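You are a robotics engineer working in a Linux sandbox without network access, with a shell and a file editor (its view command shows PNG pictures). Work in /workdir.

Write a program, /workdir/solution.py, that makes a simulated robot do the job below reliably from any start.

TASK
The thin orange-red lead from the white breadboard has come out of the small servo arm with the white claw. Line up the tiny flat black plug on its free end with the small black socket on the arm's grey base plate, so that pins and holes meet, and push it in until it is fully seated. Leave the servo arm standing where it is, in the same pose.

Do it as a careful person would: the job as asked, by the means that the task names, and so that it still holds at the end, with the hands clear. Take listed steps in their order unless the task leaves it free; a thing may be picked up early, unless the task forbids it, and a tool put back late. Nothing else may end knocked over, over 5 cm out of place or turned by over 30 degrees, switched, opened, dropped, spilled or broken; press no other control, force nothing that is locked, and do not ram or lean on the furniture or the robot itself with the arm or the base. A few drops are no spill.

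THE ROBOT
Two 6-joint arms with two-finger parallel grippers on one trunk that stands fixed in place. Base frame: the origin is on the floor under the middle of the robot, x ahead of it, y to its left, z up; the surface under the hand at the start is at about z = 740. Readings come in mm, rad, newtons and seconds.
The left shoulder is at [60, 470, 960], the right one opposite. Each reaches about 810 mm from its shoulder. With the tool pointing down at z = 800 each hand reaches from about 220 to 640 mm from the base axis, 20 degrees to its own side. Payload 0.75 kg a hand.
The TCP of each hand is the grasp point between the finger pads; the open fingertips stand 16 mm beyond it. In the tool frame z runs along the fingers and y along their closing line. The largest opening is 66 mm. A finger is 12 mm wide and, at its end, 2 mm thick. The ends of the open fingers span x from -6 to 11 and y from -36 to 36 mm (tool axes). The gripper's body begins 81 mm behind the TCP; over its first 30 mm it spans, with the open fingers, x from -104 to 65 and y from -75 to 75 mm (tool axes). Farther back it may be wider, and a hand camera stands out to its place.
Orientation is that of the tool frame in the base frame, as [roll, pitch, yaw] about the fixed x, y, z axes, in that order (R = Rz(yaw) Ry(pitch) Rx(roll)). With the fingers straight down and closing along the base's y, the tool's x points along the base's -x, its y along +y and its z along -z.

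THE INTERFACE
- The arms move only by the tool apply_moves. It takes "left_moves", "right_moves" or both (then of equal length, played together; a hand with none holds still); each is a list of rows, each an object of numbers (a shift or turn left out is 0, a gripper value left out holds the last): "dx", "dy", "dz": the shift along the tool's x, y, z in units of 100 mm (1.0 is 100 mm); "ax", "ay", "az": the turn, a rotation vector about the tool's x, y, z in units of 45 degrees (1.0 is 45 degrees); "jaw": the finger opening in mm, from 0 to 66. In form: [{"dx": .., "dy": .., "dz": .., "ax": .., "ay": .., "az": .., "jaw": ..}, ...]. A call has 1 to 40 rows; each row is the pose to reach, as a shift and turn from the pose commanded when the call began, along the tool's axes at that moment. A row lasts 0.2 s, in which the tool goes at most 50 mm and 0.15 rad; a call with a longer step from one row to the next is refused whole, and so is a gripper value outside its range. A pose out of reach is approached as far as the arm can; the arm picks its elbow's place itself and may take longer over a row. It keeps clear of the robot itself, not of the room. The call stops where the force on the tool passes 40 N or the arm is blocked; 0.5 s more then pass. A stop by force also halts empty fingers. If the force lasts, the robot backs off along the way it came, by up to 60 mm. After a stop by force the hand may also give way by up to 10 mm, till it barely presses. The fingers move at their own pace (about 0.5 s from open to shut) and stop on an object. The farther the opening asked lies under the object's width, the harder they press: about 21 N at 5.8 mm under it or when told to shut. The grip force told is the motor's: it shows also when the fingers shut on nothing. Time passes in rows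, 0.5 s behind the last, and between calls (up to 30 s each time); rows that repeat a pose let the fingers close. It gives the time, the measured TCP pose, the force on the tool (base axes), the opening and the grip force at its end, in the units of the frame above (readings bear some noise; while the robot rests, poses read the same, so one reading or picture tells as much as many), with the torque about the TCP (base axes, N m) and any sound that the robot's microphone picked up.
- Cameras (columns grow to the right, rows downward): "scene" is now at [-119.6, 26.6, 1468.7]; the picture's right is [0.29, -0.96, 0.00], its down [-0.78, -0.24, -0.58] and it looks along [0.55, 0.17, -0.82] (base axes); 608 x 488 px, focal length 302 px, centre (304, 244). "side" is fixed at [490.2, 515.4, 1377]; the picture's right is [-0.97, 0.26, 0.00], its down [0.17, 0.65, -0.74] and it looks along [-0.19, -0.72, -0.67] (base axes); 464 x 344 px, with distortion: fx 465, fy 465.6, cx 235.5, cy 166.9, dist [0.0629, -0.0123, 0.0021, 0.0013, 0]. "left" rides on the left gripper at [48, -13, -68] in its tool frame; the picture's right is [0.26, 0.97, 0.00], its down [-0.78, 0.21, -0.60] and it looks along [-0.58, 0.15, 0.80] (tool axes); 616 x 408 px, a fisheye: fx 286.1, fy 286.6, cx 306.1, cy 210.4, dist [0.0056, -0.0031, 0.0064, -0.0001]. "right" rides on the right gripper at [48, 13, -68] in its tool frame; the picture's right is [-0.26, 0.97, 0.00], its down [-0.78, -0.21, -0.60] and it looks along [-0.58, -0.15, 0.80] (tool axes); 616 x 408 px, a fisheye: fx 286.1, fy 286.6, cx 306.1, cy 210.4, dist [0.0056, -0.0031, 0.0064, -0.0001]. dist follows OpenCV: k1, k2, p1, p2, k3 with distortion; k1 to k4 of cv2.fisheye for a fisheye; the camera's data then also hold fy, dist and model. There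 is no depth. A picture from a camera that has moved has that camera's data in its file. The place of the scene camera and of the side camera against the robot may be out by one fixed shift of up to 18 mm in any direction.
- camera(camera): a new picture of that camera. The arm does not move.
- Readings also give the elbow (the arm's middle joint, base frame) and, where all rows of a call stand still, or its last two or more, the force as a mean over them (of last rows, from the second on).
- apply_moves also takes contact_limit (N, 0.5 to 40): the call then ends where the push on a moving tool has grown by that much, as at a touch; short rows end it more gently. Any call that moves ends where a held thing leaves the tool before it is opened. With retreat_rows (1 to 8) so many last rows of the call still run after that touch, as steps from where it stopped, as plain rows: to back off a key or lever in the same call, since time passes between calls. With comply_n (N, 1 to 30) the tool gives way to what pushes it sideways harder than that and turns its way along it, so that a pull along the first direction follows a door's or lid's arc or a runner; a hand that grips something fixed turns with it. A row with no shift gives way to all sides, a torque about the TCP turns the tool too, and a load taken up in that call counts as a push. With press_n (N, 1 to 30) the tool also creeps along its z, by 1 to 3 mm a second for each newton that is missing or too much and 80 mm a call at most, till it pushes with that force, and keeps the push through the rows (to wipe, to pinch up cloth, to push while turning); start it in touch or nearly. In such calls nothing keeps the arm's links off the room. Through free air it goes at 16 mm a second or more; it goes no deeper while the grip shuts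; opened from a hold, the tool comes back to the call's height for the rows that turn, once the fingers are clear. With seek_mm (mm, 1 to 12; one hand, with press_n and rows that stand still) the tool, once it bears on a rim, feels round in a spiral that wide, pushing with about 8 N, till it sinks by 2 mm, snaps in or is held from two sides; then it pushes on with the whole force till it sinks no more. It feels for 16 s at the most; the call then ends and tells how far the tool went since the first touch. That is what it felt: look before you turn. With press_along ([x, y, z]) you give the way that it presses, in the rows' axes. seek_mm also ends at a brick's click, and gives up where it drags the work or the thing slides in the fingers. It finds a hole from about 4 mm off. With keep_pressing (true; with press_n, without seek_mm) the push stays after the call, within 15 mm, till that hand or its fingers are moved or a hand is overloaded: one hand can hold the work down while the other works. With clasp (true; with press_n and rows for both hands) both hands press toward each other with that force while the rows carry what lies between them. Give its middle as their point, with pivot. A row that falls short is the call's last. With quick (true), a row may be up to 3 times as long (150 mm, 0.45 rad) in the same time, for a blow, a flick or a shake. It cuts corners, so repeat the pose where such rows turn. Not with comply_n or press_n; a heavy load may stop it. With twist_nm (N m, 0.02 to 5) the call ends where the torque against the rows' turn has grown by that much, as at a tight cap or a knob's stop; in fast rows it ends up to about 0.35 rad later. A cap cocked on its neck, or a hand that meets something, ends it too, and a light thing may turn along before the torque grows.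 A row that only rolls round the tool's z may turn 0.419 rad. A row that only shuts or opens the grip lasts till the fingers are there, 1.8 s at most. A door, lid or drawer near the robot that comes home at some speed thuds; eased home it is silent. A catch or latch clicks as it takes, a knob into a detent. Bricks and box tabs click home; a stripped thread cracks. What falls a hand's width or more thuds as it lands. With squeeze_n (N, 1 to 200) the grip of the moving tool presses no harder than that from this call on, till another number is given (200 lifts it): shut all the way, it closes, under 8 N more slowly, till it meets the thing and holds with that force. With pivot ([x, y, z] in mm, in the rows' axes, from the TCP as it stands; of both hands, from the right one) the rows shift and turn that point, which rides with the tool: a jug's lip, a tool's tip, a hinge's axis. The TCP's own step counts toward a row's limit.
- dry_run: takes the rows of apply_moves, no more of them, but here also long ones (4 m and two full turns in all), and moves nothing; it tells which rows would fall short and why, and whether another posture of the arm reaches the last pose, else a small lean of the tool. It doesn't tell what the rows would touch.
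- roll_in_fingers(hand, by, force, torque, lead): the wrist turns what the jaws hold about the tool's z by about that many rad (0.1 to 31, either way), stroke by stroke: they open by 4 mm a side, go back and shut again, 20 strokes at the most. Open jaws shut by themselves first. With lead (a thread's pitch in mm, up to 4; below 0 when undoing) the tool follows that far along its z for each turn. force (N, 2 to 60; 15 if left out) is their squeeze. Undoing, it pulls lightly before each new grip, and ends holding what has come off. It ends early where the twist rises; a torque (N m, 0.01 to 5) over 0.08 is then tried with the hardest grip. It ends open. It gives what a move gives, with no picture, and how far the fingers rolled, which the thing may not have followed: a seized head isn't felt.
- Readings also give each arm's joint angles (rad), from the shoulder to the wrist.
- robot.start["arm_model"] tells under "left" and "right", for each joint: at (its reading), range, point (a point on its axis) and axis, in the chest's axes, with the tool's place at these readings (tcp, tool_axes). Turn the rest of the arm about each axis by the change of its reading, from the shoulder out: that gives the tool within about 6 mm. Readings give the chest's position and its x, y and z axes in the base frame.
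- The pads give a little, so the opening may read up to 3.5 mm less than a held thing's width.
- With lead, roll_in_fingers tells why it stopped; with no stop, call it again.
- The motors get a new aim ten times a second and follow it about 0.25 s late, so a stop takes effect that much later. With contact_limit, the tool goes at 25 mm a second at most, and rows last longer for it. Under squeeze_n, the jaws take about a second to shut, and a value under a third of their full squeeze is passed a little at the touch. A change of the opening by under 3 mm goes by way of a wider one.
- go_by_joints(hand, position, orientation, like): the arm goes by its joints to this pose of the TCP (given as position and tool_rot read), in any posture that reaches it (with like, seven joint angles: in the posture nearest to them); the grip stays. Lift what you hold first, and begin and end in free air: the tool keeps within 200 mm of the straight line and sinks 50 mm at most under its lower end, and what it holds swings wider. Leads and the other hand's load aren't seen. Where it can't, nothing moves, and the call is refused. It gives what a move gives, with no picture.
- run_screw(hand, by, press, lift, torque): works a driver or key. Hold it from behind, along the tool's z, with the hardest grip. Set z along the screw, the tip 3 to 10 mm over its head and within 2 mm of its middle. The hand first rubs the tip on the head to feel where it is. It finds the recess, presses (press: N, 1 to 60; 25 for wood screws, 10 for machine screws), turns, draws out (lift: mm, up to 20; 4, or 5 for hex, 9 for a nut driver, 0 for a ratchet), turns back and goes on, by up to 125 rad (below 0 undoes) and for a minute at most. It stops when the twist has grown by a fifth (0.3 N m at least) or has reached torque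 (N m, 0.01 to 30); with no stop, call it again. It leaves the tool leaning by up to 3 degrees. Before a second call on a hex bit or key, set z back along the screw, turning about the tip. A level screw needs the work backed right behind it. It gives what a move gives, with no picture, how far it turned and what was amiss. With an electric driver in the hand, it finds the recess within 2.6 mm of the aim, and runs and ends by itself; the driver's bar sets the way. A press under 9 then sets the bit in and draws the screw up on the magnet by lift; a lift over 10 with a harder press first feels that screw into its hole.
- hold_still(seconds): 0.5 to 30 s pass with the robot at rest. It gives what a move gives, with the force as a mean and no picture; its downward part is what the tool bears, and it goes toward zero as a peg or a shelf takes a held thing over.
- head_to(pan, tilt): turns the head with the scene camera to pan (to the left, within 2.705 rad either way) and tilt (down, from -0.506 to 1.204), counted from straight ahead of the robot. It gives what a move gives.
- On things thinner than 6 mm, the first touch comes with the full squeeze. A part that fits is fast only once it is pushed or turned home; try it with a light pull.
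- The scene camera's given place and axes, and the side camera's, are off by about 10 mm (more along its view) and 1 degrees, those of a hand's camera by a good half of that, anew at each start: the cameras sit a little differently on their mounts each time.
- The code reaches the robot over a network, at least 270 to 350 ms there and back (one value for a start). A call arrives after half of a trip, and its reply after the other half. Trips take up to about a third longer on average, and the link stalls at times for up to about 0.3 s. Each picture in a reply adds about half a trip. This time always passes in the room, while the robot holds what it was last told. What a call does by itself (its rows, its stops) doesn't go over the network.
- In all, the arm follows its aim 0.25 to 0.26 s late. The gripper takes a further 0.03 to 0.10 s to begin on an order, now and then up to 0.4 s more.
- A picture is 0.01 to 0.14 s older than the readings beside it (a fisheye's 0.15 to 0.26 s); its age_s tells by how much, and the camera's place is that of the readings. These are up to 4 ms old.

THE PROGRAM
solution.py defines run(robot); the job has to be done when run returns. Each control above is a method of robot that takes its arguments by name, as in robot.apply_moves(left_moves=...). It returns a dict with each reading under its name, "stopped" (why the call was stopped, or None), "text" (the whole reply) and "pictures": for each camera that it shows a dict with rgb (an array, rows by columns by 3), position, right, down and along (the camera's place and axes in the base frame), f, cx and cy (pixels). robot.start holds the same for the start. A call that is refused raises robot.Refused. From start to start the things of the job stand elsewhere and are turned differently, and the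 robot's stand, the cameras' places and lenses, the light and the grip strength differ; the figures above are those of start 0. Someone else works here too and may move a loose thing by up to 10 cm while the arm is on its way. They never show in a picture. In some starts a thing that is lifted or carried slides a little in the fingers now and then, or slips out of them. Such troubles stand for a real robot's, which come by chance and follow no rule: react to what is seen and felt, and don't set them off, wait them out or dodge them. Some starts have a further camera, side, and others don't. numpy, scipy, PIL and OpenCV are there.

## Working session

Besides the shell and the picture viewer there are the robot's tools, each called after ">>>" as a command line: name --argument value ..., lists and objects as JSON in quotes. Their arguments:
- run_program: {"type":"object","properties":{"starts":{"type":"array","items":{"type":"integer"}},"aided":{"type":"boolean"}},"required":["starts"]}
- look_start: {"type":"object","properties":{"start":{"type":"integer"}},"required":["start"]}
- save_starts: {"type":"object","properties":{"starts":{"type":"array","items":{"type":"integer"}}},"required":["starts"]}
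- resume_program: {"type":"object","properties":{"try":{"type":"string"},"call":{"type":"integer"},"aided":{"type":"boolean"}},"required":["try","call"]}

Start 0 reads:
t: 0.0
left_position: [321.6, 148.9, 1058.6]
left_tool_rot: [3.133, -0.007, 3.14]
left_ft_force: [-0.6, 0.0, 0.8]
left_wrist_torque: [-0.01, -0.02, -0.02]
left_gripper_width: 66.1
left_grasp_force: 0.0
left_joint angles: [0.887, 0.195, 0.0, 1.321, 0.0, 1.635, 0.885]
left_elbow: [133.9, 379.0, 1242.9]
right_position: [339.6, -98.3, 974.1]
right_tool_rot: [-3.131, -0.008, 3.141]
right_ft_force: [0.1, -0.5, -0.3]
right_wrist_torque: [0.05, -0.02, -0.04]
right_gripper_width: 66.1
right_grasp_force: 0.0
right_joint angles: [0.927, 0.396, 0.0, 1.309, 0.0, 1.45, 0.925]
right_elbow: [161.8, -334.1, 1214.0]
chest position: [0.0, 0.0, 960.0]
chest axes: [[1.0, -0.0002, 0.0], [0.0002, 1.0, 0.0], [0.0, 0.0, 1.0]]
head pan, tilt: [0.295, 0.958]
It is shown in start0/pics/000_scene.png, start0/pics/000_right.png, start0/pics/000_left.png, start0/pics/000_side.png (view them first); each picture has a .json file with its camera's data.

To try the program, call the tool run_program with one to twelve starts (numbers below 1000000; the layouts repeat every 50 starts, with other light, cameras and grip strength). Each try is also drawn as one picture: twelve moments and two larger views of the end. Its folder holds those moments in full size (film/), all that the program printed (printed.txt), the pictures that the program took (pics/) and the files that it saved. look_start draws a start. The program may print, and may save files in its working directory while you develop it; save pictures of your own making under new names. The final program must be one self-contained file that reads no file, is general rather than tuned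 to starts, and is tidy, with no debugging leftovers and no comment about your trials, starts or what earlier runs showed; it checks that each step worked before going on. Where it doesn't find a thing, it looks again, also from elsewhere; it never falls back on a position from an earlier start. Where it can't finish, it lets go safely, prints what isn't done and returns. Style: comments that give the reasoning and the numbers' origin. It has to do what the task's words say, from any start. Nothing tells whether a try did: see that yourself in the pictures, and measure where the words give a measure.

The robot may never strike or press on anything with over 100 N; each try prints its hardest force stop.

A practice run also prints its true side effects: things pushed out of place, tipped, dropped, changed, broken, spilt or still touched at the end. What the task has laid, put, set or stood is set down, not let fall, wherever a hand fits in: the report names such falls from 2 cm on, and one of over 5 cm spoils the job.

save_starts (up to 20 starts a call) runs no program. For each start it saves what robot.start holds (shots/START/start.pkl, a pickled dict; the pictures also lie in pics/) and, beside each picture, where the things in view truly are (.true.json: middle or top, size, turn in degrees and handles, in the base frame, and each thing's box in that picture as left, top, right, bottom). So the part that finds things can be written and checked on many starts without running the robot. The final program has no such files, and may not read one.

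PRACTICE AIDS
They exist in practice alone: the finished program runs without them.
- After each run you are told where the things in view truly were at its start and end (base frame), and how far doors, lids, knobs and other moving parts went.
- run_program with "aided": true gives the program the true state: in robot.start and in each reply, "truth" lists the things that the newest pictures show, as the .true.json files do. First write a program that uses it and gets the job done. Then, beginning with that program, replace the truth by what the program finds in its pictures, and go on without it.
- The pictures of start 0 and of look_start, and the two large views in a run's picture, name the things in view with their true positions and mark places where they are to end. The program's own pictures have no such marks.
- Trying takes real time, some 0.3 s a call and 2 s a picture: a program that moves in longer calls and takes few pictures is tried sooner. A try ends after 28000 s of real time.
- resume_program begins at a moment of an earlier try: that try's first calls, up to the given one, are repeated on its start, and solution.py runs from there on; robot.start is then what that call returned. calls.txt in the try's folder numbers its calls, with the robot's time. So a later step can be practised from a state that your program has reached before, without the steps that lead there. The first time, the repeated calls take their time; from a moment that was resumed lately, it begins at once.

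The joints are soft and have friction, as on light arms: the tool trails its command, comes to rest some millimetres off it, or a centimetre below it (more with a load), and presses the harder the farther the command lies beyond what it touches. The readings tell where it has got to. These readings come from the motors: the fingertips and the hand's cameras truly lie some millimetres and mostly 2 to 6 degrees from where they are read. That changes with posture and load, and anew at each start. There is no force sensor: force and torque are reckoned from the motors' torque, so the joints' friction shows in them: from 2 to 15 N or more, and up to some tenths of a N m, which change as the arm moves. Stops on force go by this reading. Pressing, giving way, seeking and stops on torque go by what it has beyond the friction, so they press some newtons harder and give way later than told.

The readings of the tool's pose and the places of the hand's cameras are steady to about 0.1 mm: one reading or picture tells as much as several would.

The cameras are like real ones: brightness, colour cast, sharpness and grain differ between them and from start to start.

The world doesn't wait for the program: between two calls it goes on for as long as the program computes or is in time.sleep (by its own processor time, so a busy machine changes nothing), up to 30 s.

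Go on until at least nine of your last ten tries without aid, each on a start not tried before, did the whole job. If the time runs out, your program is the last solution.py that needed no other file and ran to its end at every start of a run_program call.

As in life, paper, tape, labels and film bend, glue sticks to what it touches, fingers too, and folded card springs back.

```bash
cd /workdir && ls -laR . | head -50 && cat start0/pics/*.json; nproc; free -g; python3 -c "import cv2, scipy, numpy; print(cv2.__version__, scipy.__version__, numpy.__version__)"; pip list 2>/dev/null
```

```text
.:
total 16
drwxr-xr-x  4 agent agent 4096 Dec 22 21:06 .
drwxr-xr-x 22 root  root  4096 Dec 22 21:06 ..
drwxr-xr-x  2 agent agent 4096 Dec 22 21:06 pics
drwxr-xr-x  3 agent agent 4096 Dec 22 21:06 start0

./pics:
total 8
drwxr-xr-x 2 agent agent 4096 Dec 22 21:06 .
drwxr-xr-x 4 agent agent 4096 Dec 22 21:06 ..

./start0:
total 12
drwxr-xr-x 3 agent agent 4096 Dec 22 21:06 .
drwxr-xr-x 4 agent agent 4096 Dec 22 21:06 ..
drwxr-xr-x 2 agent agent 4096 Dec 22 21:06 pics

./start0/pics:
total 1332
drwxr-xr-x 2 agent agent   4096 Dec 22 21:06 .
drwxr-xr-x 3 agent agent   4096 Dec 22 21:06 ..
-rw-r--r-- 1 agent agent    272 Jan  1  1970 000_left.json
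-rw-r--r-- 1 agent agent 397348 Jan  1  1970 000_left.png
-rw-r--r-- 1 agent agent    275 Jan  1  1970 000_right.json
-rw-r--r-- 1 agent agent 281197 Jan  1  1970 000_right.png
-rw-r--r-- 1 agent agent    196 Jan  1  1970 000_scene.json
-rw-r--r-- 1 agent agent 386276 Jan  1  1970 000_scene.png
-rw-r--r-- 1 agent agent    273 Jan  1  1970 000_side.json
-rw-r--r-- 1 agent agent 264082 Jan  1  1970 000_side.png
{"position": [275.1, 135.4, 1126.5], "right": [-0.2548, 0.967, 0.0099], "down": [0.7802, 0.1996, 0.5928], "along": [0.5713, 0.1587, -0.8053], "f": 286.1, "cx": 306.1, "cy": 210.4, "fy": 286.6, "dist": [0.0056, -0.0031, 0.0064, -0.0001], "model": "fisheye", "age_s": 0.181}{"position": [291.5, -85.4, 1042.3], "right": [0.2562, 0.9665, -0.0128], "down": [0.7805, -0.1991, 0.5927], "along": [0.5703, -0.1619, -0.8053], "f": 286.1, "cx": 306.1, "cy": 210.4, "fy": 286.6, "dist": [0.0056, -0.0031, 0.0064, -0.0001], "model": "fisheye", "age_s": 0.205}{"position": [-119.6, 26.6, 1468.7], "right": [0.2913, -0.9566, 0.0], "down": [-0.7823, -0.2382, -0.5756], "along": [0.5506, 0.1676, -0.8177], "f": 301.9, "cx": 304.0, "cy": 244.0, "age_s": 0.048}{"position": [490.2, 515.4, 1377.0], "right": [-0.9655, 0.2604, 0.0], "down": [0.1743, 0.6462, -0.743], "along": [-0.1935, -0.7174, -0.6692], "f": 465.0, "cx": 235.5, "cy": 166.9, "fy": 465.6, "dist": [0.0629, -0.0123, 0.0021, 0.0013, 0], "model": "radial", "age_s": 0.104}2
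               total        used        free      shared  buff/cache   available
Mem:               3           0           3           0           0           3
Swap:              0           0           0
4.12.0 1.16.1 2.3.5
```

View /workdir/start0/pics/000_scene.png

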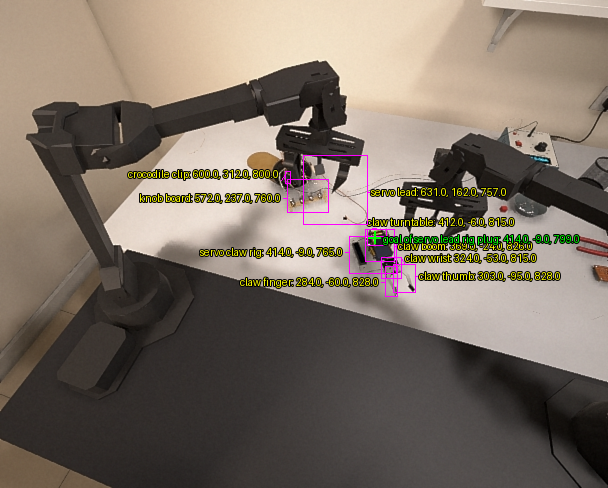

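View /workdir/start0/pics/000_right.png

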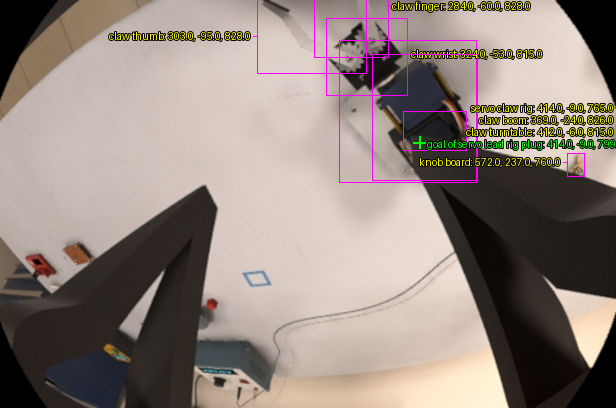

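View /workdir/start0/pics/000_left.png

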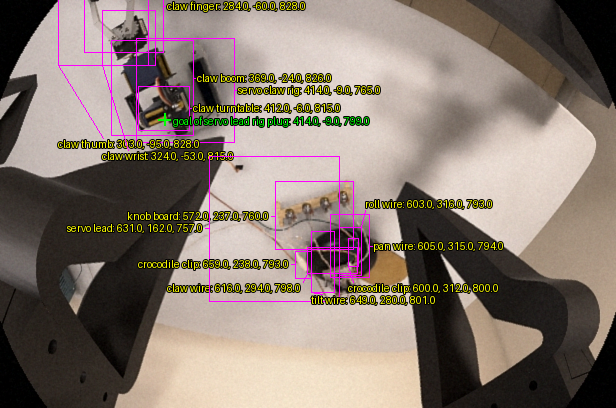

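View /workdir/start0/pics/000_side.png

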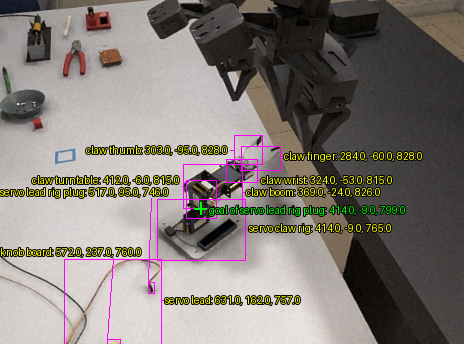

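>>> save_starts --starts '[0,1,2,3,4,5,6,7,8,9,10,11,12,13,14,15,16,17,18,19]'

```text
shots/0: start.pkl, pics/000_scene.true.json, pics/000_right.true.json, pics/000_left.true.json, pics/000_side.true.json
shots/1: start.pkl, pics/000_scene.true.json, pics/000_right.true.json, pics/000_left.true.json, pics/000_side.true.json
shots/2: start.pkl, pics/000_scene.true.json, pics/000_right.true.json, pics/000_left.true.json, pics/000_side.true.json
shots/3: start.pkl, pics/000_scene.true.json, pics/000_right.true.json, pics/000_left.true.json, pics/000_side.true.json
shots/4: start.pkl, pics/000_scene.true.json, pics/000_right.true.json, pics/000_left.true.json, pics/000_side.true.json
shots/5: start.pkl, pics/000_scene.true.json, pics/000_right.true.json, pics/000_left.true.json, pics/000_side.true.json
shots/6: start.pkl, pics/000_scene.true.json, pics/000_right.true.json, pics/000_left.true.json, pics/000_side.true.json
shots/7: start.pkl, pics/000_scene.true.json, pics/000_right.true.json, pics/000_left.true.json, pics/000_side.true.json
shots/8: start.pkl, pics/000_scene.true.json, pics/000_right.true.json, pics/000_left.true.json, pics/000_side.true.json
shots/9: start.pkl, pics/000_scene.true.json, pics/000_right.true.json, pics/000_left.true.json, pics/000_side.true.json
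shots/10: start.pkl, pics/000_scene.true.json, pics/000_right.true.json, pics/000_left.true.json, pics/000_side.true.json
shots/11: start.pkl, pics/000_scene.true.json, pics/000_right.true.json, pics/000_left.true.json, pics/000_side.true.json
shots/12: start.pkl, pics/000_scene.true.json, pics/000_right.true.json, pics/000_left.true.json, pics/000_side.true.json
shots/13: start.pkl, pics/000_scene.true.json, pics/000_right.true.json, pics/000_left.true.json, pics/000_side.true.json
shots/14: start.pkl, pics/000_scene.true.json, pics/000_right.true.json, pics/000_left.true.json, pics/000_side.true.json
shots/15: start.pkl, pics/000_scene.true.json, pics/000_right.true.json, pics/000_left.true.json, pics/000_side.true.json
shots/16: start.pkl, pics/000_scene.true.json, pics/000_right.true.json, pics/000_left.true.json, pics/000_side.true.json
shots/17: start.pkl, pics/000_scene.true.json, pics/000_right.true.json, pics/000_left.true.json, pics/000_side.true.json
shots/18: start.pkl, pics/000_scene.true.json, pics/000_right.true.json, pics/000_left.true.json, pics/000_side.true.json
shots/19: start.pkl, pics/000_scene.true.json, pics/000_right.true.json, pics/000_left.true.json, pics/000_side.true.json
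```

```bash
cd /workdir && ls shots/0 shots/0/pics; for f in shots/0/pics/*.true.json; do echo $f; cat $f; echo; done; python3 -c "
import pickle
d=pickle.load(open('shots/0/start.pkl','rb'))
for k,v in d.items():
    if k=='pictures':
        for c,p in v.items(): print(c,{a:(b if a!='rgb' else b.shape) for a,b in p.items()})
    else: print(k,':',v)
"; python3 -V; which gcc g++ cc; python3 -c "help('modules')" 2>/dev/null | tail -80
```

```text
shots/0:
pics
start.pkl

shots/0/pics:
000_left.json
000_left.png
000_left.true.json
000_right.json
000_right.png
000_right.true.json
000_scene.json
000_scene.png
000_scene.true.json
000_side.json
000_side.png
000_side.true.json
shots/0/pics/000_left.true.json
{"time_s": 0.0, "things": [{"name": "servo lead rig plug", "centre": [517.0, 95.0, 746.0], "size": [3.0, 12.0, 12.0], "yaw": 15.0, "tilt": 1, "foot_top_z": [740.0, 752.0]}, {"name": "servo claw rig", "centre": [414.0, -9.0, 765.0], "size": [120.0, 110.0, 49.0], "yaw": -151.0, "tilt": 0, "foot_top_z": [740.0, 789.0], "box": [136, 38, 234, 142]}, {"name": "claw thumb", "centre": [303.0, -95.0, 828.0], "moves": "turns", "axis": [0.0, 0.0, 1.0], "pivot": [327.0, -70.0, 826.0], "now": 17.5, "shut_open": [0.0, 35.0], "box": [58, -32, 148, 65]}, {"name": "claw finger", "centre": [284.0, -60.0, 828.0], "moves": "turns", "axis": [0.0, 0.0, -1.0], "pivot": [317.0, -53.0, 826.0], "now": 17.5, "shut_open": [0.0, 35.0], "box": [84, -46, 163, 52]}, {"name": "claw wrist", "centre": [324.0, -53.0, 815.0], "moves": "turns", "axis": [-0.87, -0.49, 0.0], "pivot": [414.0, -9.0, 826.0], "now": 0.0, "shut_open": [-75.0, 75.0], "box": [102, 10, 155, 65]}, {"name": "claw boom", "centre": [369.0, -24.0, 826.0], "moves": "turns", "axis": [-0.49, 0.87, 0.0], "pivot": [414.0, -9.0, 826.0], "now": -0.0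, "shut_open": [-25.0, 50.0], "box": [111, 40, 193, 135]}, {"name": "claw turntable", "centre": [412.0, -6.0, 815.0], "moves": "turns", "axis": [0.0, 0.0, 1.0], "pivot": [414.0, -9.0, 790.0], "now": -0.0, "shut_open": [-75.0, 75.0], "box": [138, 86, 189, 130]}, {"name": "knob board", "centre": [572.0, 237.0, 760.0], "size": [147.0, 91.0, 41.0], "yaw": -52.0, "tilt": 0, "foot_top_z": [740.0, 781.0], "box": [275, 181, 353, 249]}, {"name": "crocodile clip", "centre": [600.0, 312.0, 800.0], "size": [60.0, 36.0, 13.0], "yaw": -142.0, "tilt": 0, "foot_top_z": [793.0, 806.0], "box": [348, 238, 358, 266]}, {"name": "claw wire", "centre": [616.0, 294.0, 798.0], "corners": [[647.0, 329.0, 801.0], [599.0, 316.0, 810.0], [629.0, 238.0, 780.0], [629.0, 238.0, 780.0]], "top_z": 810.0, "box": [307, 247, 357, 273]}, {"name": "roll wire", "centre": [603.0, 316.0, 793.0], "corners": [[655.0, 335.0, 801.0], [651.0, 336.0, 803.0], [574.0, 285.0, 775.0], [573.0, 277.0, 770.0]], "top_z": 804.0, "box": [339, 227, 361, 275]}, {"name": "pan wire", "centre": [605.0, 315.0, 794.0], "corners": [[671.0, 294.0, 801.0], [671.0, 294.0, 801.0], [567.0, 321.0, 776.0], [548.0, 295.0, 761.0]], "top_z": 814.0, "box": [330, 214, 369, 277]}, {"name": "servo lead", "centre": [631.0, 162.0, 757.0], "corners": [[729.0, 299.0, 793.0], [693.0, 317.0, 819.0], [498.0, 71.0, 760.0], [551.0, 32.0, 742.0]], "top_z": 829.0, "box": [209, 156, 339, 301]}, {"name": "tilt wire", "centre": [649.0, 280.0, 801.0], "corners": [[705.0, 306.0, 801.0], [702.0, 310.0, 809.0], [596.0, 237.0, 771.0], [596.0, 237.0, 771.0]], "top_z": 819.0, "box": [311, 231, 334, 292]}, {"name": "crocodile clip", "centre": [659.0, 238.0, 793.0], "size": [51.0, 15.0, 28.0], "yaw": -142.0, "tilt": 0, "foot_top_z": [779.0, 807.0], "box": [295, 251, 311,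 278]}]}
shots/0/pics/000_right.true.json
{"time_s": 0.0, "things": [{"name": "servo lead rig plug", "centre": [517.0, 95.0, 746.0], "size": [3.0, 12.0, 12.0], "yaw": 15.0, "tilt": 1, "foot_top_z": [740.0, 752.0]}, {"name": "servo claw rig", "centre": [414.0, -9.0, 765.0], "size": [120.0, 110.0, 49.0], "yaw": -151.0, "tilt": 0, "foot_top_z": [740.0, 789.0], "box": [339, 40, 476, 182]}, {"name": "claw thumb", "centre": [303.0, -95.0, 828.0], "moves": "turns", "axis": [0.0, 0.0, 1.0], "pivot": [327.0, -70.0, 826.0], "now": 17.5, "shut_open": [0.0, 35.0], "box": [257, -2, 366, 73]}, {"name": "claw finger", "centre": [284.0, -60.0, 828.0], "moves": "turns", "axis": [0.0, 0.0, -1.0], "pivot": [317.0, -53.0, 826.0], "now": 17.5, "shut_open": [0.0, 35.0], "box": [314, -48, 388, 57]}, {"name": "claw wrist", "centre": [324.0, -53.0, 815.0], "moves": "turns", "axis": [-0.87, -0.49, 0.0], "pivot": [414.0, -9.0, 826.0], "now": 0.0, "shut_open": [-75.0, 75.0], "box": [326, 18, 407, 95]}, {"name": "claw boom", "centre": [369.0, -24.0, 826.0], "moves": "turns", "axis": [-0.49, 0.87, 0.0], "pivot": [414.0, -9.0, 826.0], "now": -0.0, "shut_open": [-25.0, 50.0], "box": [372, 54, 477, 180]}, {"name": "claw turntable", "centre": [412.0, -6.0, 815.0], "moves": "turns", "axis": [0.0, 0.0, 1.0], "pivot": [414.0, -9.0, 790.0], "now": -0.0, "shut_open": [-75.0, 75.0], "box": [403, 111, 466, 150]}, {"name": "knob board", "centre": [572.0, 237.0, 760.0], "size": [147.0, 91.0, 41.0], "yaw": -52.0, "tilt": 0, "foot_top_z": [740.0, 781.0], "box": [567, 153, 584, 176]}, {"name": "crocodile clip", "centre": [600.0, 312.0, 800.0], "size": [60.0, 36.0, 13.0], "yaw": -142.0, "tilt": 0, "foot_top_z": [793.0, 806.0]}, {"name": "claw wire", "centre": [616.0, 294.0, 798.0], "corners": [[647.0, 329.0, 801.0],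 [599.0, 316.0, 810.0], [629.0, 238.0, 780.0], [629.0, 238.0, 780.0]], "top_z": 810.0}, {"name": "roll wire", "centre": [603.0, 316.0, 793.0], "corners": [[655.0, 335.0, 801.0], [651.0, 336.0, 803.0], [574.0, 285.0, 775.0], [573.0, 277.0, 770.0]], "top_z": 804.0}, {"name": "pan wire", "centre": [605.0, 315.0, 794.0], "corners": [[671.0, 294.0, 801.0], [671.0, 294.0, 801.0], [567.0, 321.0, 776.0], [548.0, 295.0, 761.0]], "top_z": 814.0}, {"name": "servo lead", "centre": [631.0, 162.0, 757.0], "corners": [[729.0, 299.0, 793.0], [693.0, 317.0, 819.0], [498.0, 71.0, 760.0], [551.0, 32.0, 742.0]], "top_z": 829.0}, {"name": "tilt wire", "centre": [649.0, 280.0, 801.0], "corners": [[705.0, 306.0, 801.0], [702.0, 310.0, 809.0], [596.0, 237.0, 771.0], [596.0, 237.0, 771.0]], "top_z": 819.0}, {"name": "crocodile clip", "centre": [659.0, 238.0, 793.0], "size": [51.0, 15.0, 28.0], "yaw": -142.0, "tilt": 0, "foot_top_z": [779.0, 807.0]}]}
shots/0/pics/000_scene.true.json
{"time_s": 0.0, "things": [{"name": "servo lead rig plug", "centre": [517.0, 95.0, 746.0], "size": [3.0, 12.0, 12.0], "yaw": 15.0, "tilt": 1, "foot_top_z": [740.0, 752.0]}, {"name": "servo claw rig", "centre": [414.0, -9.0, 765.0], "size": [120.0, 110.0, 49.0], "yaw": -151.0, "tilt": 0, "foot_top_z": [740.0, 789.0], "box": [349, 236, 396, 273]}, {"name": "claw thumb", "centre": [303.0, -95.0, 828.0], "moves": "turns", "axis": [0.0, 0.0, 1.0], "pivot": [327.0, -70.0, 826.0], "now": 17.5, "shut_open": [0.0, 35.0], "box": [393, 264, 415, 292]}, {"name": "claw finger", "centre": [284.0, -60.0, 828.0], "moves": "turns", "axis": [0.0, 0.0, -1.0], "pivot": [317.0, -53.0, 826.0], "now": 17.5, "shut_open": [0.0, 35.0], "box": [385, 266, 397, 296]}, {"name": "claw wrist", "centre": [324.0, -53.0, 815.0], "moves": "turns", "axis":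 [-0.87, -0.49, 0.0], "pivot": [414.0, -9.0, 826.0], "now": 0.0, "shut_open": [-75.0, 75.0], "box": [381, 257, 401, 278]}, {"name": "claw boom", "centre": [369.0, -24.0, 826.0], "moves": "turns", "axis": [-0.49, 0.87, 0.0], "pivot": [414.0, -9.0, 826.0], "now": -0.0, "shut_open": [-25.0, 50.0], "box": [365, 229, 394, 261]}, {"name": "claw turntable", "centre": [412.0, -6.0, 815.0], "moves": "turns", "axis": [0.0, 0.0, 1.0], "pivot": [414.0, -9.0, 790.0], "now": -0.0, "shut_open": [-75.0, 75.0], "box": [367, 229, 386, 245]}, {"name": "knob board", "centre": [572.0, 237.0, 760.0], "size": [147.0, 91.0, 41.0], "yaw": -52.0, "tilt": 0, "foot_top_z": [740.0, 781.0], "box": [287, 179, 328, 212]}, {"name": "crocodile clip", "centre": [600.0, 312.0, 800.0], "size": [60.0, 36.0, 13.0], "yaw": -142.0, "tilt": 0, "foot_top_z": [793.0, 806.0], "box": [285, 171, 290, 183]}, {"name": "claw wire", "centre": [616.0, 294.0, 798.0], "corners": [[647.0, 329.0, 801.0], [599.0, 316.0, 810.0], [629.0, 238.0, 780.0], [629.0, 238.0, 780.0]], "top_z": 810.0}, {"name": "roll wire", "centre": [603.0, 316.0, 793.0], "corners": [[655.0, 335.0, 801.0], [651.0, 336.0, 803.0], [574.0, 285.0, 775.0], [573.0, 277.0, 770.0]], "top_z": 804.0}, {"name": "pan wire", "centre": [605.0, 315.0, 794.0], "corners": [[671.0, 294.0, 801.0], [671.0, 294.0, 801.0], [567.0, 321.0, 776.0], [548.0, 295.0, 761.0]], "top_z": 814.0}, {"name": "servo lead", "centre": [631.0, 162.0, 757.0], "corners": [[729.0, 299.0, 793.0], [693.0, 317.0, 819.0], [498.0, 71.0, 760.0], [551.0, 32.0, 742.0]], "top_z": 829.0, "box": [303, 155, 367, 224]}, {"name": "tilt wire", "centre": [649.0, 280.0, 801.0], "corners": [[705.0, 306.0, 801.0], [702.0, 310.0, 809.0], [596.0, 237.0, 771.0], [596.0, 237.0, 771.0]], "top_z": 819.0}, {"name": "crocodile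 clip", "centre": [659.0, 238.0, 793.0], "size": [51.0, 15.0, 28.0], "yaw": -142.0, "tilt": 0, "foot_top_z": [779.0, 807.0]}]}
shots/0/pics/000_side.true.json
{"time_s": 0.0, "things": [{"name": "servo lead rig plug", "centre": [517.0, 95.0, 746.0], "size": [3.0, 12.0, 12.0], "yaw": 15.0, "tilt": 1, "foot_top_z": [740.0, 752.0], "box": [148, 282, 154, 293]}, {"name": "servo claw rig", "centre": [414.0, -9.0, 765.0], "size": [120.0, 110.0, 49.0], "yaw": -151.0, "tilt": 0, "foot_top_z": [740.0, 789.0], "box": [157, 199, 245, 260]}, {"name": "claw thumb", "centre": [303.0, -95.0, 828.0], "moves": "turns", "axis": [0.0, 0.0, 1.0], "pivot": [327.0, -70.0, 826.0], "now": 17.5, "shut_open": [0.0, 35.0], "box": [234, 135, 262, 164]}, {"name": "claw finger", "centre": [284.0, -60.0, 828.0], "moves": "turns", "axis": [0.0, 0.0, -1.0], "pivot": [317.0, -53.0, 826.0], "now": 17.5, "shut_open": [0.0, 35.0], "box": [241, 146, 280, 170]}, {"name": "claw wrist", "centre": [324.0, -53.0, 815.0], "moves": "turns", "axis": [-0.87, -0.49, 0.0], "pivot": [414.0, -9.0, 826.0], "now": 0.0, "shut_open": [-75.0, 75.0], "box": [226, 159, 257, 182]}, {"name": "claw boom", "centre": [369.0, -24.0, 826.0], "moves": "turns", "axis": [-0.49, 0.87, 0.0], "pivot": [414.0, -9.0, 826.0], "now": -0.0, "shut_open": [-25.0, 50.0], "box": [183, 164, 242, 208]}, {"name": "claw turntable", "centre": [412.0, -6.0, 815.0], "moves": "turns", "axis": [0.0, 0.0, 1.0], "pivot": [414.0, -9.0, 790.0], "now": -0.0, "shut_open": [-75.0, 75.0], "box": [186, 180, 216, 218]}, {"name": "knob board", "centre": [572.0, 237.0, 760.0], "size": [147.0, 91.0, 41.0], "yaw": -52.0, "tilt": 0, "foot_top_z": [740.0, 781.0], "box": [107, 339, 120, 346]}, {"name": "crocodile clip", "centre": [600.0, 312.0, 800.0], "size": [60.0, 36.0, 13.0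], "yaw": -142.0, "tilt": 0, "foot_top_z": [793.0, 806.0]}, {"name": "claw wire", "centre": [616.0, 294.0, 798.0], "corners": [[647.0, 329.0, 801.0], [599.0, 316.0, 810.0], [629.0, 238.0, 780.0], [629.0, 238.0, 780.0]], "top_z": 810.0}, {"name": "roll wire", "centre": [603.0, 316.0, 793.0], "corners": [[655.0, 335.0, 801.0], [651.0, 336.0, 803.0], [574.0, 285.0, 775.0], [573.0, 277.0, 770.0]], "top_z": 804.0}, {"name": "pan wire", "centre": [605.0, 315.0, 794.0], "corners": [[671.0, 294.0, 801.0], [671.0, 294.0, 801.0], [567.0, 321.0, 776.0], [548.0, 295.0, 761.0]], "top_z": 814.0}, {"name": "servo lead", "centre": [631.0, 162.0, 757.0], "corners": [[729.0, 299.0, 793.0], [693.0, 317.0, 819.0], [498.0, 71.0, 760.0], [551.0, 32.0, 742.0]], "top_z": 829.0, "box": [64, 259, 161, 346]}, {"name": "tilt wire", "centre": [649.0, 280.0, 801.0], "corners": [[705.0, 306.0, 801.0], [702.0, 310.0, 809.0], [596.0, 237.0, 771.0], [596.0, 237.0, 771.0]], "top_z": 819.0}, {"name": "crocodile clip", "centre": [659.0, 238.0, 793.0], "size": [51.0, 15.0, 28.0], "yaw": -142.0, "tilt": 0, "foot_top_z": [779.0, 807.0]}]}
stopped : None
text : t: 0.0
left_position: [321.6, 148.9, 1058.6]
left_tool_rot: [3.133, -0.007, 3.14]
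left_ft_force: [-0.6, 0.0, 0.8]
left_wrist_torque: [-0.01, -0.02, -0.02]
left_gripper_width: 66.1
left_grasp_force: 0.0
left_joint angles: [0.887, 0.195, 0.0, 1.321, 0.0, 1.635, 0.885]
left_elbow: [133.9, 379.0, 1242.9]
right_position: [339.6, -98.3, 974.1]
right_tool_rot: [-3.131, -0.008, 3.141]
right_ft_force: [0.1, -0.5, -0.3]
right_wrist_torque: [0.05, -0.02, -0.04]
right_gripper_width: 66.1
right_grasp_force: 0.0
right_joint angles: [0.927, 0.396, 0.0, 1.309, 0.0, 1.45, 0.925]
right_elbow: [161.8, -334.1, 1214.0]
chest position: [0.0, 0.0, 960.0]
chest axes: [[1.0, -0.0002, 0.0], [0.0002, 1.0, 0.0], [0.0, 0.0, 1.0]]
head pan, tilt: [0.295, 0.958]
t : 0.0
left_position : [321.6, 148.9, 1058.6]
left_tool_rot : [3.133, -0.007, 3.14]
left_ft_force : [-0.6, 0.0, 0.8]
left_wrist_torque : [-0.01, -0.02, -0.02]
left_gripper_width : 66.1
left_grasp_force : 0.0
left_joint angles : [0.887, 0.195, 0.0, 1.321, 0.0, 1.635, 0.885]
left_elbow : [133.9, 379.0, 1242.9]
right_position : [339.6, -98.3, 974.1]
right_tool_rot : [-3.131, -0.008, 3.141]
right_ft_force : [0.1, -0.5, -0.3]
right_wrist_torque : [0.05, -0.02, -0.04]
right_gripper_width : 66.1
right_grasp_force : 0.0
right_joint angles : [0.927, 0.396, 0.0, 1.309, 0.0, 1.45, 0.925]
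right_elbow : [161.8, -334.1, 1214.0]
chest position : [0.0, 0.0, 960.0]
chest axes : [[1.0, -0.0002, 0.0], [0.0002, 1.0, 0.0], [0.0, 0.0, 1.0]]
head pan, tilt : [0.295, 0.958]
scene {'position': array([-119.6,   26.6, 1468.7]), 'right': array([ 0.2913, -0.9566,  0.    ]), 'down': array([-0.7823, -0.2382, -0.5756]), 'along': array([ 0.5506,  0.1676, -0.8177]), 'f': 301.9, 'cx': 304.0, 'cy': 244.0, 'age_s': 0.048, 'rgb': (488, 608, 3)}
right {'position': array([ 291.5,  -85.4, 1042.3]), 'right': array([ 0.2562,  0.9665, -0.0128]), 'down': array([ 0.7805, -0.1991,  0.5927]), 'along': array([ 0.5703, -0.1619, -0.8053]), 'f': 286.1, 'cx': 306.1, 'cy': 210.4, 'fy': 286.6, 'dist': array([ 0.0056, -0.0031,  0.0064, -0.0001]), 'model': 'fisheye', 'age_s': 0.205, 'rgb': (408, 616, 3)}
left {'position': array([ 275.1,  135.4, 1126.5]), 'right': array([-0.2548,  0.967 ,  0.0099]), 'down': array([0.7802, 0.1996, 0.5928]), 'along': array([ 0.5713,  0.1587, -0.8053]), 'f': 286.1, 'cx': 306.1, 'cy': 210.4, 'fy': 286.6, 'dist': array([ 0.0056, -0.0031,  0.0064, -0.0001]), 'model': 'fisheye', 'age_s': 0.181, 'rgb': (408, 616, 3)}
side {'position': array([ 490.2,  515.4, 1377. ]), 'right': array([-0.9655,  0.2604,  0.    ]), 'down': array([ 0.1743,  0.6462, -0.743 ]), 'along': array([-0.1935, -0.7174, -0.6692]), 'f': 465.0, 'cx': 235.5, 'cy': 166.9, 'fy': 465.6, 'dist': array([ 0.0629, -0.0123,  0.0021,  0.0013,  0.    ]), 'model': 'radial', 'age_s': 0.104, 'rgb': (344, 464, 3)}
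arm_model : {'left': {'at': [0.88698, 0.196, 0.0, 1.32191, 0.00052, 1.63555, 0.88558], 'range': [[-3.05433, 3.05433], [-1.81514, 1.22173], [0.0, 0.0], [0.03491, 3.10669], [-3.05433, 3.05433], [-1.8326, 2.19911], [-3.05433, 3.05433]], 'point': [[60.0, 470.0, -48.0], [60.0, 470.0, 0.0], [60.0, 470.0, 0.0], [133.8, 379.4, 282.7], [260.0, 224.6, 293.2], [323.0, 147.2, 298.5], [322.2, 148.1, 193.8]], 'axis': [[0.0, 0.0, -1.0], [0.7752, 0.6317, 0.0], [0.0, 0.0, 0.0], [0.7752, 0.6317, 0.0], [-0.6308, 0.7741, -0.0529], [0.7752, 0.6317, -0.0006], [0.0079, -0.0087, 0.9999]], 'slides': [False, False, False, False, False, False, False], 'tcp': [321.5, 148.9, 98.8], 'tool_axes': [[-1.0, 0.0007, 0.0071], [0.0007, 1.0, 0.0087], [-0.0071, 0.0087, -0.9999]]}, 'right': {'at': [0.92607, 0.39567, 0.0, 1.30917, 0.00052, 1.45072, 0.92502], 'range': [[-3.05433, 3.05433], [-1.81514, 1.22173], [0.0, 0.0], [0.03491, 3.10669], [-3.05433, 3.05433], [-1.8326, 2.19911], [-3.05433, 3.05433]], 'point': [[60.0, -470.0, -48.1], [60.0, -470.0, 0.0], [60.0, -470.0, 0.0], [162.5, -333.7, 253.9], [281.6, -175.2, 227.1], [341.2, -96.0, 213.8], [340.3, -97.2, 109.1]], 'axis': [[0.0, 0.0, 1.0], [-0.7993, 0.601, 0.0], [0.0, 0.0, 0.0], [-0.7993, 0.601, 0.0], [0.5956, 0.7921, -0.1336], [-0.7992, 0.601, 0.0005], [-0.0088, -0.0109, -0.9999]], 'slides': [False, False, False, False, False, False, False], 'tcp': [339.5, -98.2, 14.1], 'tool_axes': [[-1.0, -0.0002, 0.008], [-0.0003, 0.9999, -0.0109], [-0.008, -0.0109, -0.9999]]}}
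Python 3.13.15
__future__          _string             fileinput           resource
__hello__           _strptime           fnmatch             rlcompleter
__phello__          _struct             fractions           robot_link
_abc                _suggestions        fsspec              runpy
_aix_support        _symtable           ftplib              sched
_android_support    _sysconfig          functools           scipy
_apple_support      _sysconfigdata__linux_x86_64-linux-gnu gc                  secrets
_ast                _testbuffer         genericpath         select
_asyncio            _testcapi           getopt              selectors
_bisect             _testclinic         getpass             shelve
_blake2             _testclinic_limited gettext             shlex
_bz2                _testexternalinspection glfw                shutil
_codecs             _testimportmultiple glob                signal
_codecs_cn          _testinternalcapi   graphlib            site
_codecs_hk          _testlimitedcapi    grp                 smtplib
_codecs_iso2022     _testmultiphase     gzip                socket
_codecs_jp          _testsinglephase    hashlib             socketserver
_codecs_kr          _thread             heapq               sqlite3
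_codecs_tw          _threading_local    hmac                sre_compile
_collections        _tokenize           html                sre_constants
_collections_abc    _tracemalloc        http                sre_parse
_colorize           _typing             idlelib             ssl
_compat_pickle      _uuid               imaplib             stat
_compression        _warnings           importlib           statistics
_contextvars        _weakref            importlib_resources string
_csv                _weakrefset         inspect             stringprep
_ctypes             _xxtestfuzz         io                  struct
_ctypes_test        _zoneinfo           ipaddress           subprocess
_curses             abc                 itertools           symtable
_curses_panel       absl                json                sys
_datetime           antigravity         keyword             sysconfig
_dbm                argparse            linecache           syslog
_decimal            array               locale              tabnanny
_elementtree        ast                 logging             tarfile
_functools          asyncio             lzma                tempfile
_gdbm               atexit              mailbox             termios
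_hashlib            base64              marshal             test
_heapq              bdb                 math                textwrap
_imp                binascii            mimetypes           this
_interpchannels     bisect              mmap                threading
_interpqueues       builtins            modulefinder        time
_interpreters       bz2                 mujoco              timeit
_io                 cProfile            multiprocessing     tkinter
_ios_support        calendar            netrc               token
_json               cmath               ntpath              tokenize
_locale             cmd                 nturl2path          tomllib
_lsprof             code                numbers             trace
_lzma               codecs              numpy               traceback
_markupbase         codeop              opcode              tracemalloc
_md5                collections         operator            tty
_multibytecodec     colorsys            optparse            turtle
_multiprocessing    compileall          os                  turtledemo
_opcode             concurrent          pathlib             types
_opcode_metadata    configparser        pdb                 typing
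_operator           contextlib          pickle              typing_extensions
_osx_support        contextvars         pickletools         unicodedata
_pickle             copy                pkgutil             unittest
_posixshmem         copyreg             platform            urllib
_posixsubprocess    csv                 plistlib            uuid
_py_abc             ctypes              poplib              venv
_pydatetime         curses              posix               warnings
_pydecimal          cv2                 posixpath           wave
_pyio               dataclasses         pprint              weakref
_pylong             datetime            profile             webbrowser
_pyrepl             dbm                 pstats              wsgiref
_queue              decimal             pty                 xml
_random             difflib             pwd                 xmlrpc
_sha1               dis                 py_compile          xxlimited
_sha2               doctest             pyclbr              xxlimited_35
_sha3               email               pydoc               xxsubtype
_signal             encodings           pydoc_data          zipapp
_sitebuiltins       ensurepip           pyexpat             zipfile
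_socket             enum                queue               zipimport
_sqlite3            errno               quopri              zipp
_sre                etils               random              zlib
_ssl                faulthandler        re                  zoneinfo

Enter any module name to get more help.  Or, type "modules spam" to search
for modules whose name or summary contain the string "spam".
which: no gcc in (/usr/local/sbin:/usr/local/bin:/usr/sbin:/usr/bin:/sbin:/bin)
which: no g++ in (/usr/local/sbin:/usr/local/bin:/usr/sbin:/usr/bin:/sbin:/bin)
which: no cc in (/usr/local/sbin:/usr/local/bin:/usr/sbin:/usr/bin:/sbin:/bin)
```

```bash
cd /workdir && cat > summ.py <<'E'
import json,glob,pickle,sys,os
import numpy as np
for s in sorted(int(x) for x in os.listdir('shots')):
    T={}
    for f in glob.glob(f'shots/{s}/pics/*.true.json'):
        for t in json.load(open(f))['things']: T[t['name']]=t
    d=pickle.load(open(f'shots/{s}/start.pkl','rb'))
    p=T['servo lead rig plug'];r=T['servo claw rig'];k=T['knob board']
    a=np.radians(r['yaw']);R=np.array([[np.cos(a),np.sin(a)],[-np.sin(a),np.cos(a)]])
    rel=R@(np.array(p['centre'][:2])-r['centre'][:2]); relk=R@(np.array(k['centre'][:2])-r['centre'][:2])
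    print(s,'plug',p['centre'],p['size'],p['yaw'],p['tilt'],'rig',r['centre'],r['size'],r['yaw'],'board',k['centre'],k['yaw'],'rel',rel.round(),relk.round(),list(d['pictures']) , d['left_position'],d['right_position'])
E
python3 summ.py; python3 -c "
import cv2,pickle,numpy as np
ims=[]
for s in range(12):
    d=pickle.load(open(f'shots/{s}/start.pkl','rb'))
    ims.append(d['pictures']['scene']['rgb'][:,:,::-1])
print([i.shape for i in ims])
cv2.imwrite('/tmp/m.png',np.vstack([np.hstack(ims[i*3:i*3+3]) for i in range(3)]))
d=pickle.load(open(f'shots/0/start.pkl','rb'))
cv2.imwrite('/tmp/a.png',cv2.resize(d['pictures']['side']['rgb'][120:344,40:320,::-1],None,fx=5,fy=5,interpolation=cv2.INTER_CUBIC))
"
```

```text
0 plug [517.0, 95.0, 746.0] [3.0, 12.0, 12.0] 15.0 1 rig [414.0, -9.0, 765.0] [120.0, 110.0, 49.0] -151.0 board [572.0, 237.0, 760.0] -52.0 rel [-141.  -41.] [-257. -139.] ['scene', 'right', 'left', 'side'] [321.6, 148.9, 1058.6] [339.6, -98.3, 974.1]
1 plug [390.0, 66.0, 746.0] [3.0, 12.0, 12.0] -50.0 0 rig [406.0, -114.0, 765.0] [120.0, 110.0, 49.0] -22.0 board [572.0, 237.0, 760.0] -52.0 rel [-82. 161.] [ 22. 388.] ['scene', 'right', 'left', 'side'] [325.0, 140.5, 1025.2] [365.6, -203.2, 1001.9]
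2 plug [413.0, 40.0, 746.0] [3.0, 12.0, 12.0] -84.0 0 rig [391.0, -72.0, 765.0] [120.0, 110.0, 49.0] -109.0 board [572.0, 187.0, 760.0] -52.0 rel [-113.  -16.] [-304.   87.] ['scene', 'right', 'left', 'side'] [326.8, 137.3, 1046.9] [362.9, -207.3, 1009.3]
3 plug [422.0, -70.0, 746.0] [3.0, 12.0, 12.0] 41.0 2 rig [468.0, -194.0, 765.0] [120.0, 110.0, 49.0] 42.0 board [572.0, 187.0, 760.0] -52.0 rel [ 49. 123.] [332. 214.] ['scene', 'right', 'left', 'side'] [289.3, 18.6, 1038.1] [364.5, -281.4, 1067.6]
4 plug [376.0, 93.0, 746.0] [3.0, 12.0, 12.0] 7.0 3 rig [445.0, -194.0, 765.0] [120.0, 110.0, 49.0] -107.0 board [572.0, 187.0, 760.0] -52.0 rel [-254. -150.] [-401.   10.] ['scene', 'right', 'left', 'side'] [277.8, 84.3, 1064.0] [308.8, -173.5, 1077.8]
5 plug [381.0, 77.0, 746.0] [3.0, 12.0, 12.0] 31.0 2 rig [359.0, -158.0, 765.0] [120.0, 110.0, 49.0] 98.0 board [522.0, 237.0, 760.0] -52.0 rel [230. -54.] [ 368. -216.] ['scene', 'right', 'left', 'side'] [340.2, 98.5, 1035.1] [380.1, -230.9, 1042.5]
6 plug [341.0, 33.0, 746.0] [3.0, 12.0, 12.0] 133.0 0 rig [475.0, -115.0, 765.0] [120.0, 110.0, 49.0] -103.0 board [572.0, 187.0, 760.0] -52.0 rel [-114. -164.] [-316.   27.] ['scene', 'right', 'left', 'side'] [276.3, 89.4, 1069.7] [363.7, -206.9, 1027.2]
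7 plug [501.0, 182.0, 746.0] [3.0, 12.0, 12.0] -157.0 0 rig [433.0, 1.0, 765.0] [120.0, 110.0, 49.0] 112.0 board [572.0, 287.0, 760.0] -52.0 rel [ 142. -131.] [ 213. -236.] ['scene', 'right', 'left', 'side'] [345.8, 235.8, 1061.3] [344.5, -80.5, 974.2]
8 plug [435.0, 144.0, 746.0] [3.0, 12.0, 12.0] 71.0 0 rig [448.0, -88.0, 765.0] [120.0, 110.0, 49.0] -63.0 board [572.0, 237.0, 760.0] -52.0 rel [-213.   94.] [-233.  258.] ['scene', 'right', 'left', 'side'] [396.9, 224.6, 1016.5] [280.7, -71.6, 1048.2]
9 plug [397.0, -14.0, 746.0] [3.0, 12.0, 12.0] -20.0 1 rig [523.0, -168.0, 765.0] [120.0, 110.0, 49.0] -73.0 board [622.0, 187.0, 760.0] -52.0 rel [-184.  -75.] [-311.  198.] ['scene', 'right', 'left', 'side'] [337.4, 106.6, 974.3] [402.5, -329.4, 1013.2]
10 plug [408.0, 172.0, 746.0] [3.0, 12.0, 12.0] 26.0 1 rig [441.0, -59.0, 765.0] [120.0, 110.0, 49.0] -17.0 board [572.0, 237.0, 760.0] -52.0 rel [-99. 211.] [ 39. 321.] ['scene', 'right', 'left', 'side'] [261.0, 126.6, 1091.1] [345.4, -75.6, 973.6]
11 plug [419.0, 208.0, 746.0] [3.0, 12.0, 12.0] 49.0 0 rig [465.0, -59.0, 765.0] [120.0, 110.0, 49.0] 40.0 board [572.0, 237.0, 760.0] -52.0 rel [136. 234.] [272. 158.] ['scene', 'right', 'left', 'side'] [309.6, 172.7, 1097.9] [349.3, -57.2, 1026.0]
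12 plug [411.0, 97.0, 746.0] [3.0, 12.0, 12.0] -97.0 0 rig [369.0, -105.0, 765.0] [120.0, 110.0, 49.0] 75.0 board [522.0, 237.0, 760.0] -52.0 rel [206.  12.] [370. -59.] ['scene', 'right', 'left', 'side'] [315.5, 160.5, 1035.4] [269.4, -107.4, 1083.8]
13 plug [334.0, -57.0, 747.0] [3.0, 12.0, 12.0] 102.0 8 rig [459.0, -60.0, 765.0] [120.0, 110.0, 49.0] -50.0 board [572.0, 187.0, 760.0] -52.0 rel [-83. -94.] [-117.  245.] ['scene', 'right', 'left', 'side'] [273.2, 97.9, 1059.2] [368.6, -267.5, 1073.4]
14 plug [416.0, 80.0, 746.0] [3.0, 12.0, 12.0] -91.0 0 rig [396.0, -113.0, 765.0] [120.0, 110.0, 49.0] -87.0 board [572.0, 237.0, 760.0] -52.0 rel [-192.   30.] [-340.  194.] ['scene', 'right', 'left', 'side'] [321.0, 149.8, 1040.3] [411.5, -214.7, 997.7]
15 plug [320.0, 96.0, 746.0] [3.0, 12.0, 12.0] -55.0 34 rig [473.0, -77.0, 765.0] [120.0, 110.0, 49.0] -105.0 board [572.0, 287.0, 760.0] -52.0 rel [-128. -193.] [-377.    1.] ['scene', 'right', 'left', 'side'] [331.5, 124.7, 1036.6] [331.7, -123.6, 1054.9]
16 plug [416.0, 111.0, 746.0] [3.0, 12.0, 12.0] -100.0 1 rig [386.0, -99.0, 765.0] [120.0, 110.0, 49.0] 29.0 board [572.0, 187.0, 760.0] -52.0 rel [128. 169.] [301. 160.] ['scene', 'right', 'left', 'side'] [381.4, 171.0, 997.2] [336.5, -108.5, 1014.2]
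17 plug [347.0, -22.0, 746.0] [3.0, 12.0, 12.0] -37.0 21 rig [447.0, -98.0, 765.0] [120.0, 110.0, 49.0] -148.0 board [572.0, 187.0, 760.0] -52.0 rel [  45. -117.] [-257. -175.] ['scene', 'right', 'left', 'side'] [344.8, 80.1, 974.1] [311.4, -168.6, 1070.9]
[(488, 608, 3), (488, 608, 3), (488, 608, 3), (488, 608, 3), (488, 608, 3), (488, 608, 3), (488, 608, 3), (488, 608, 3), (488, 608, 3), (488, 608, 3), (488, 608, 3), (488, 608, 3)]Traceback (most recent call last):
  File "/workdir/summ.py", line 8, in <module>
    p=T['servo lead rig plug'];r=T['servo claw rig'];k=T['knob board']
      ~^^^^^^^^^^^^^^^^^^^^^^^
KeyError: 'servo lead rig plug'
```

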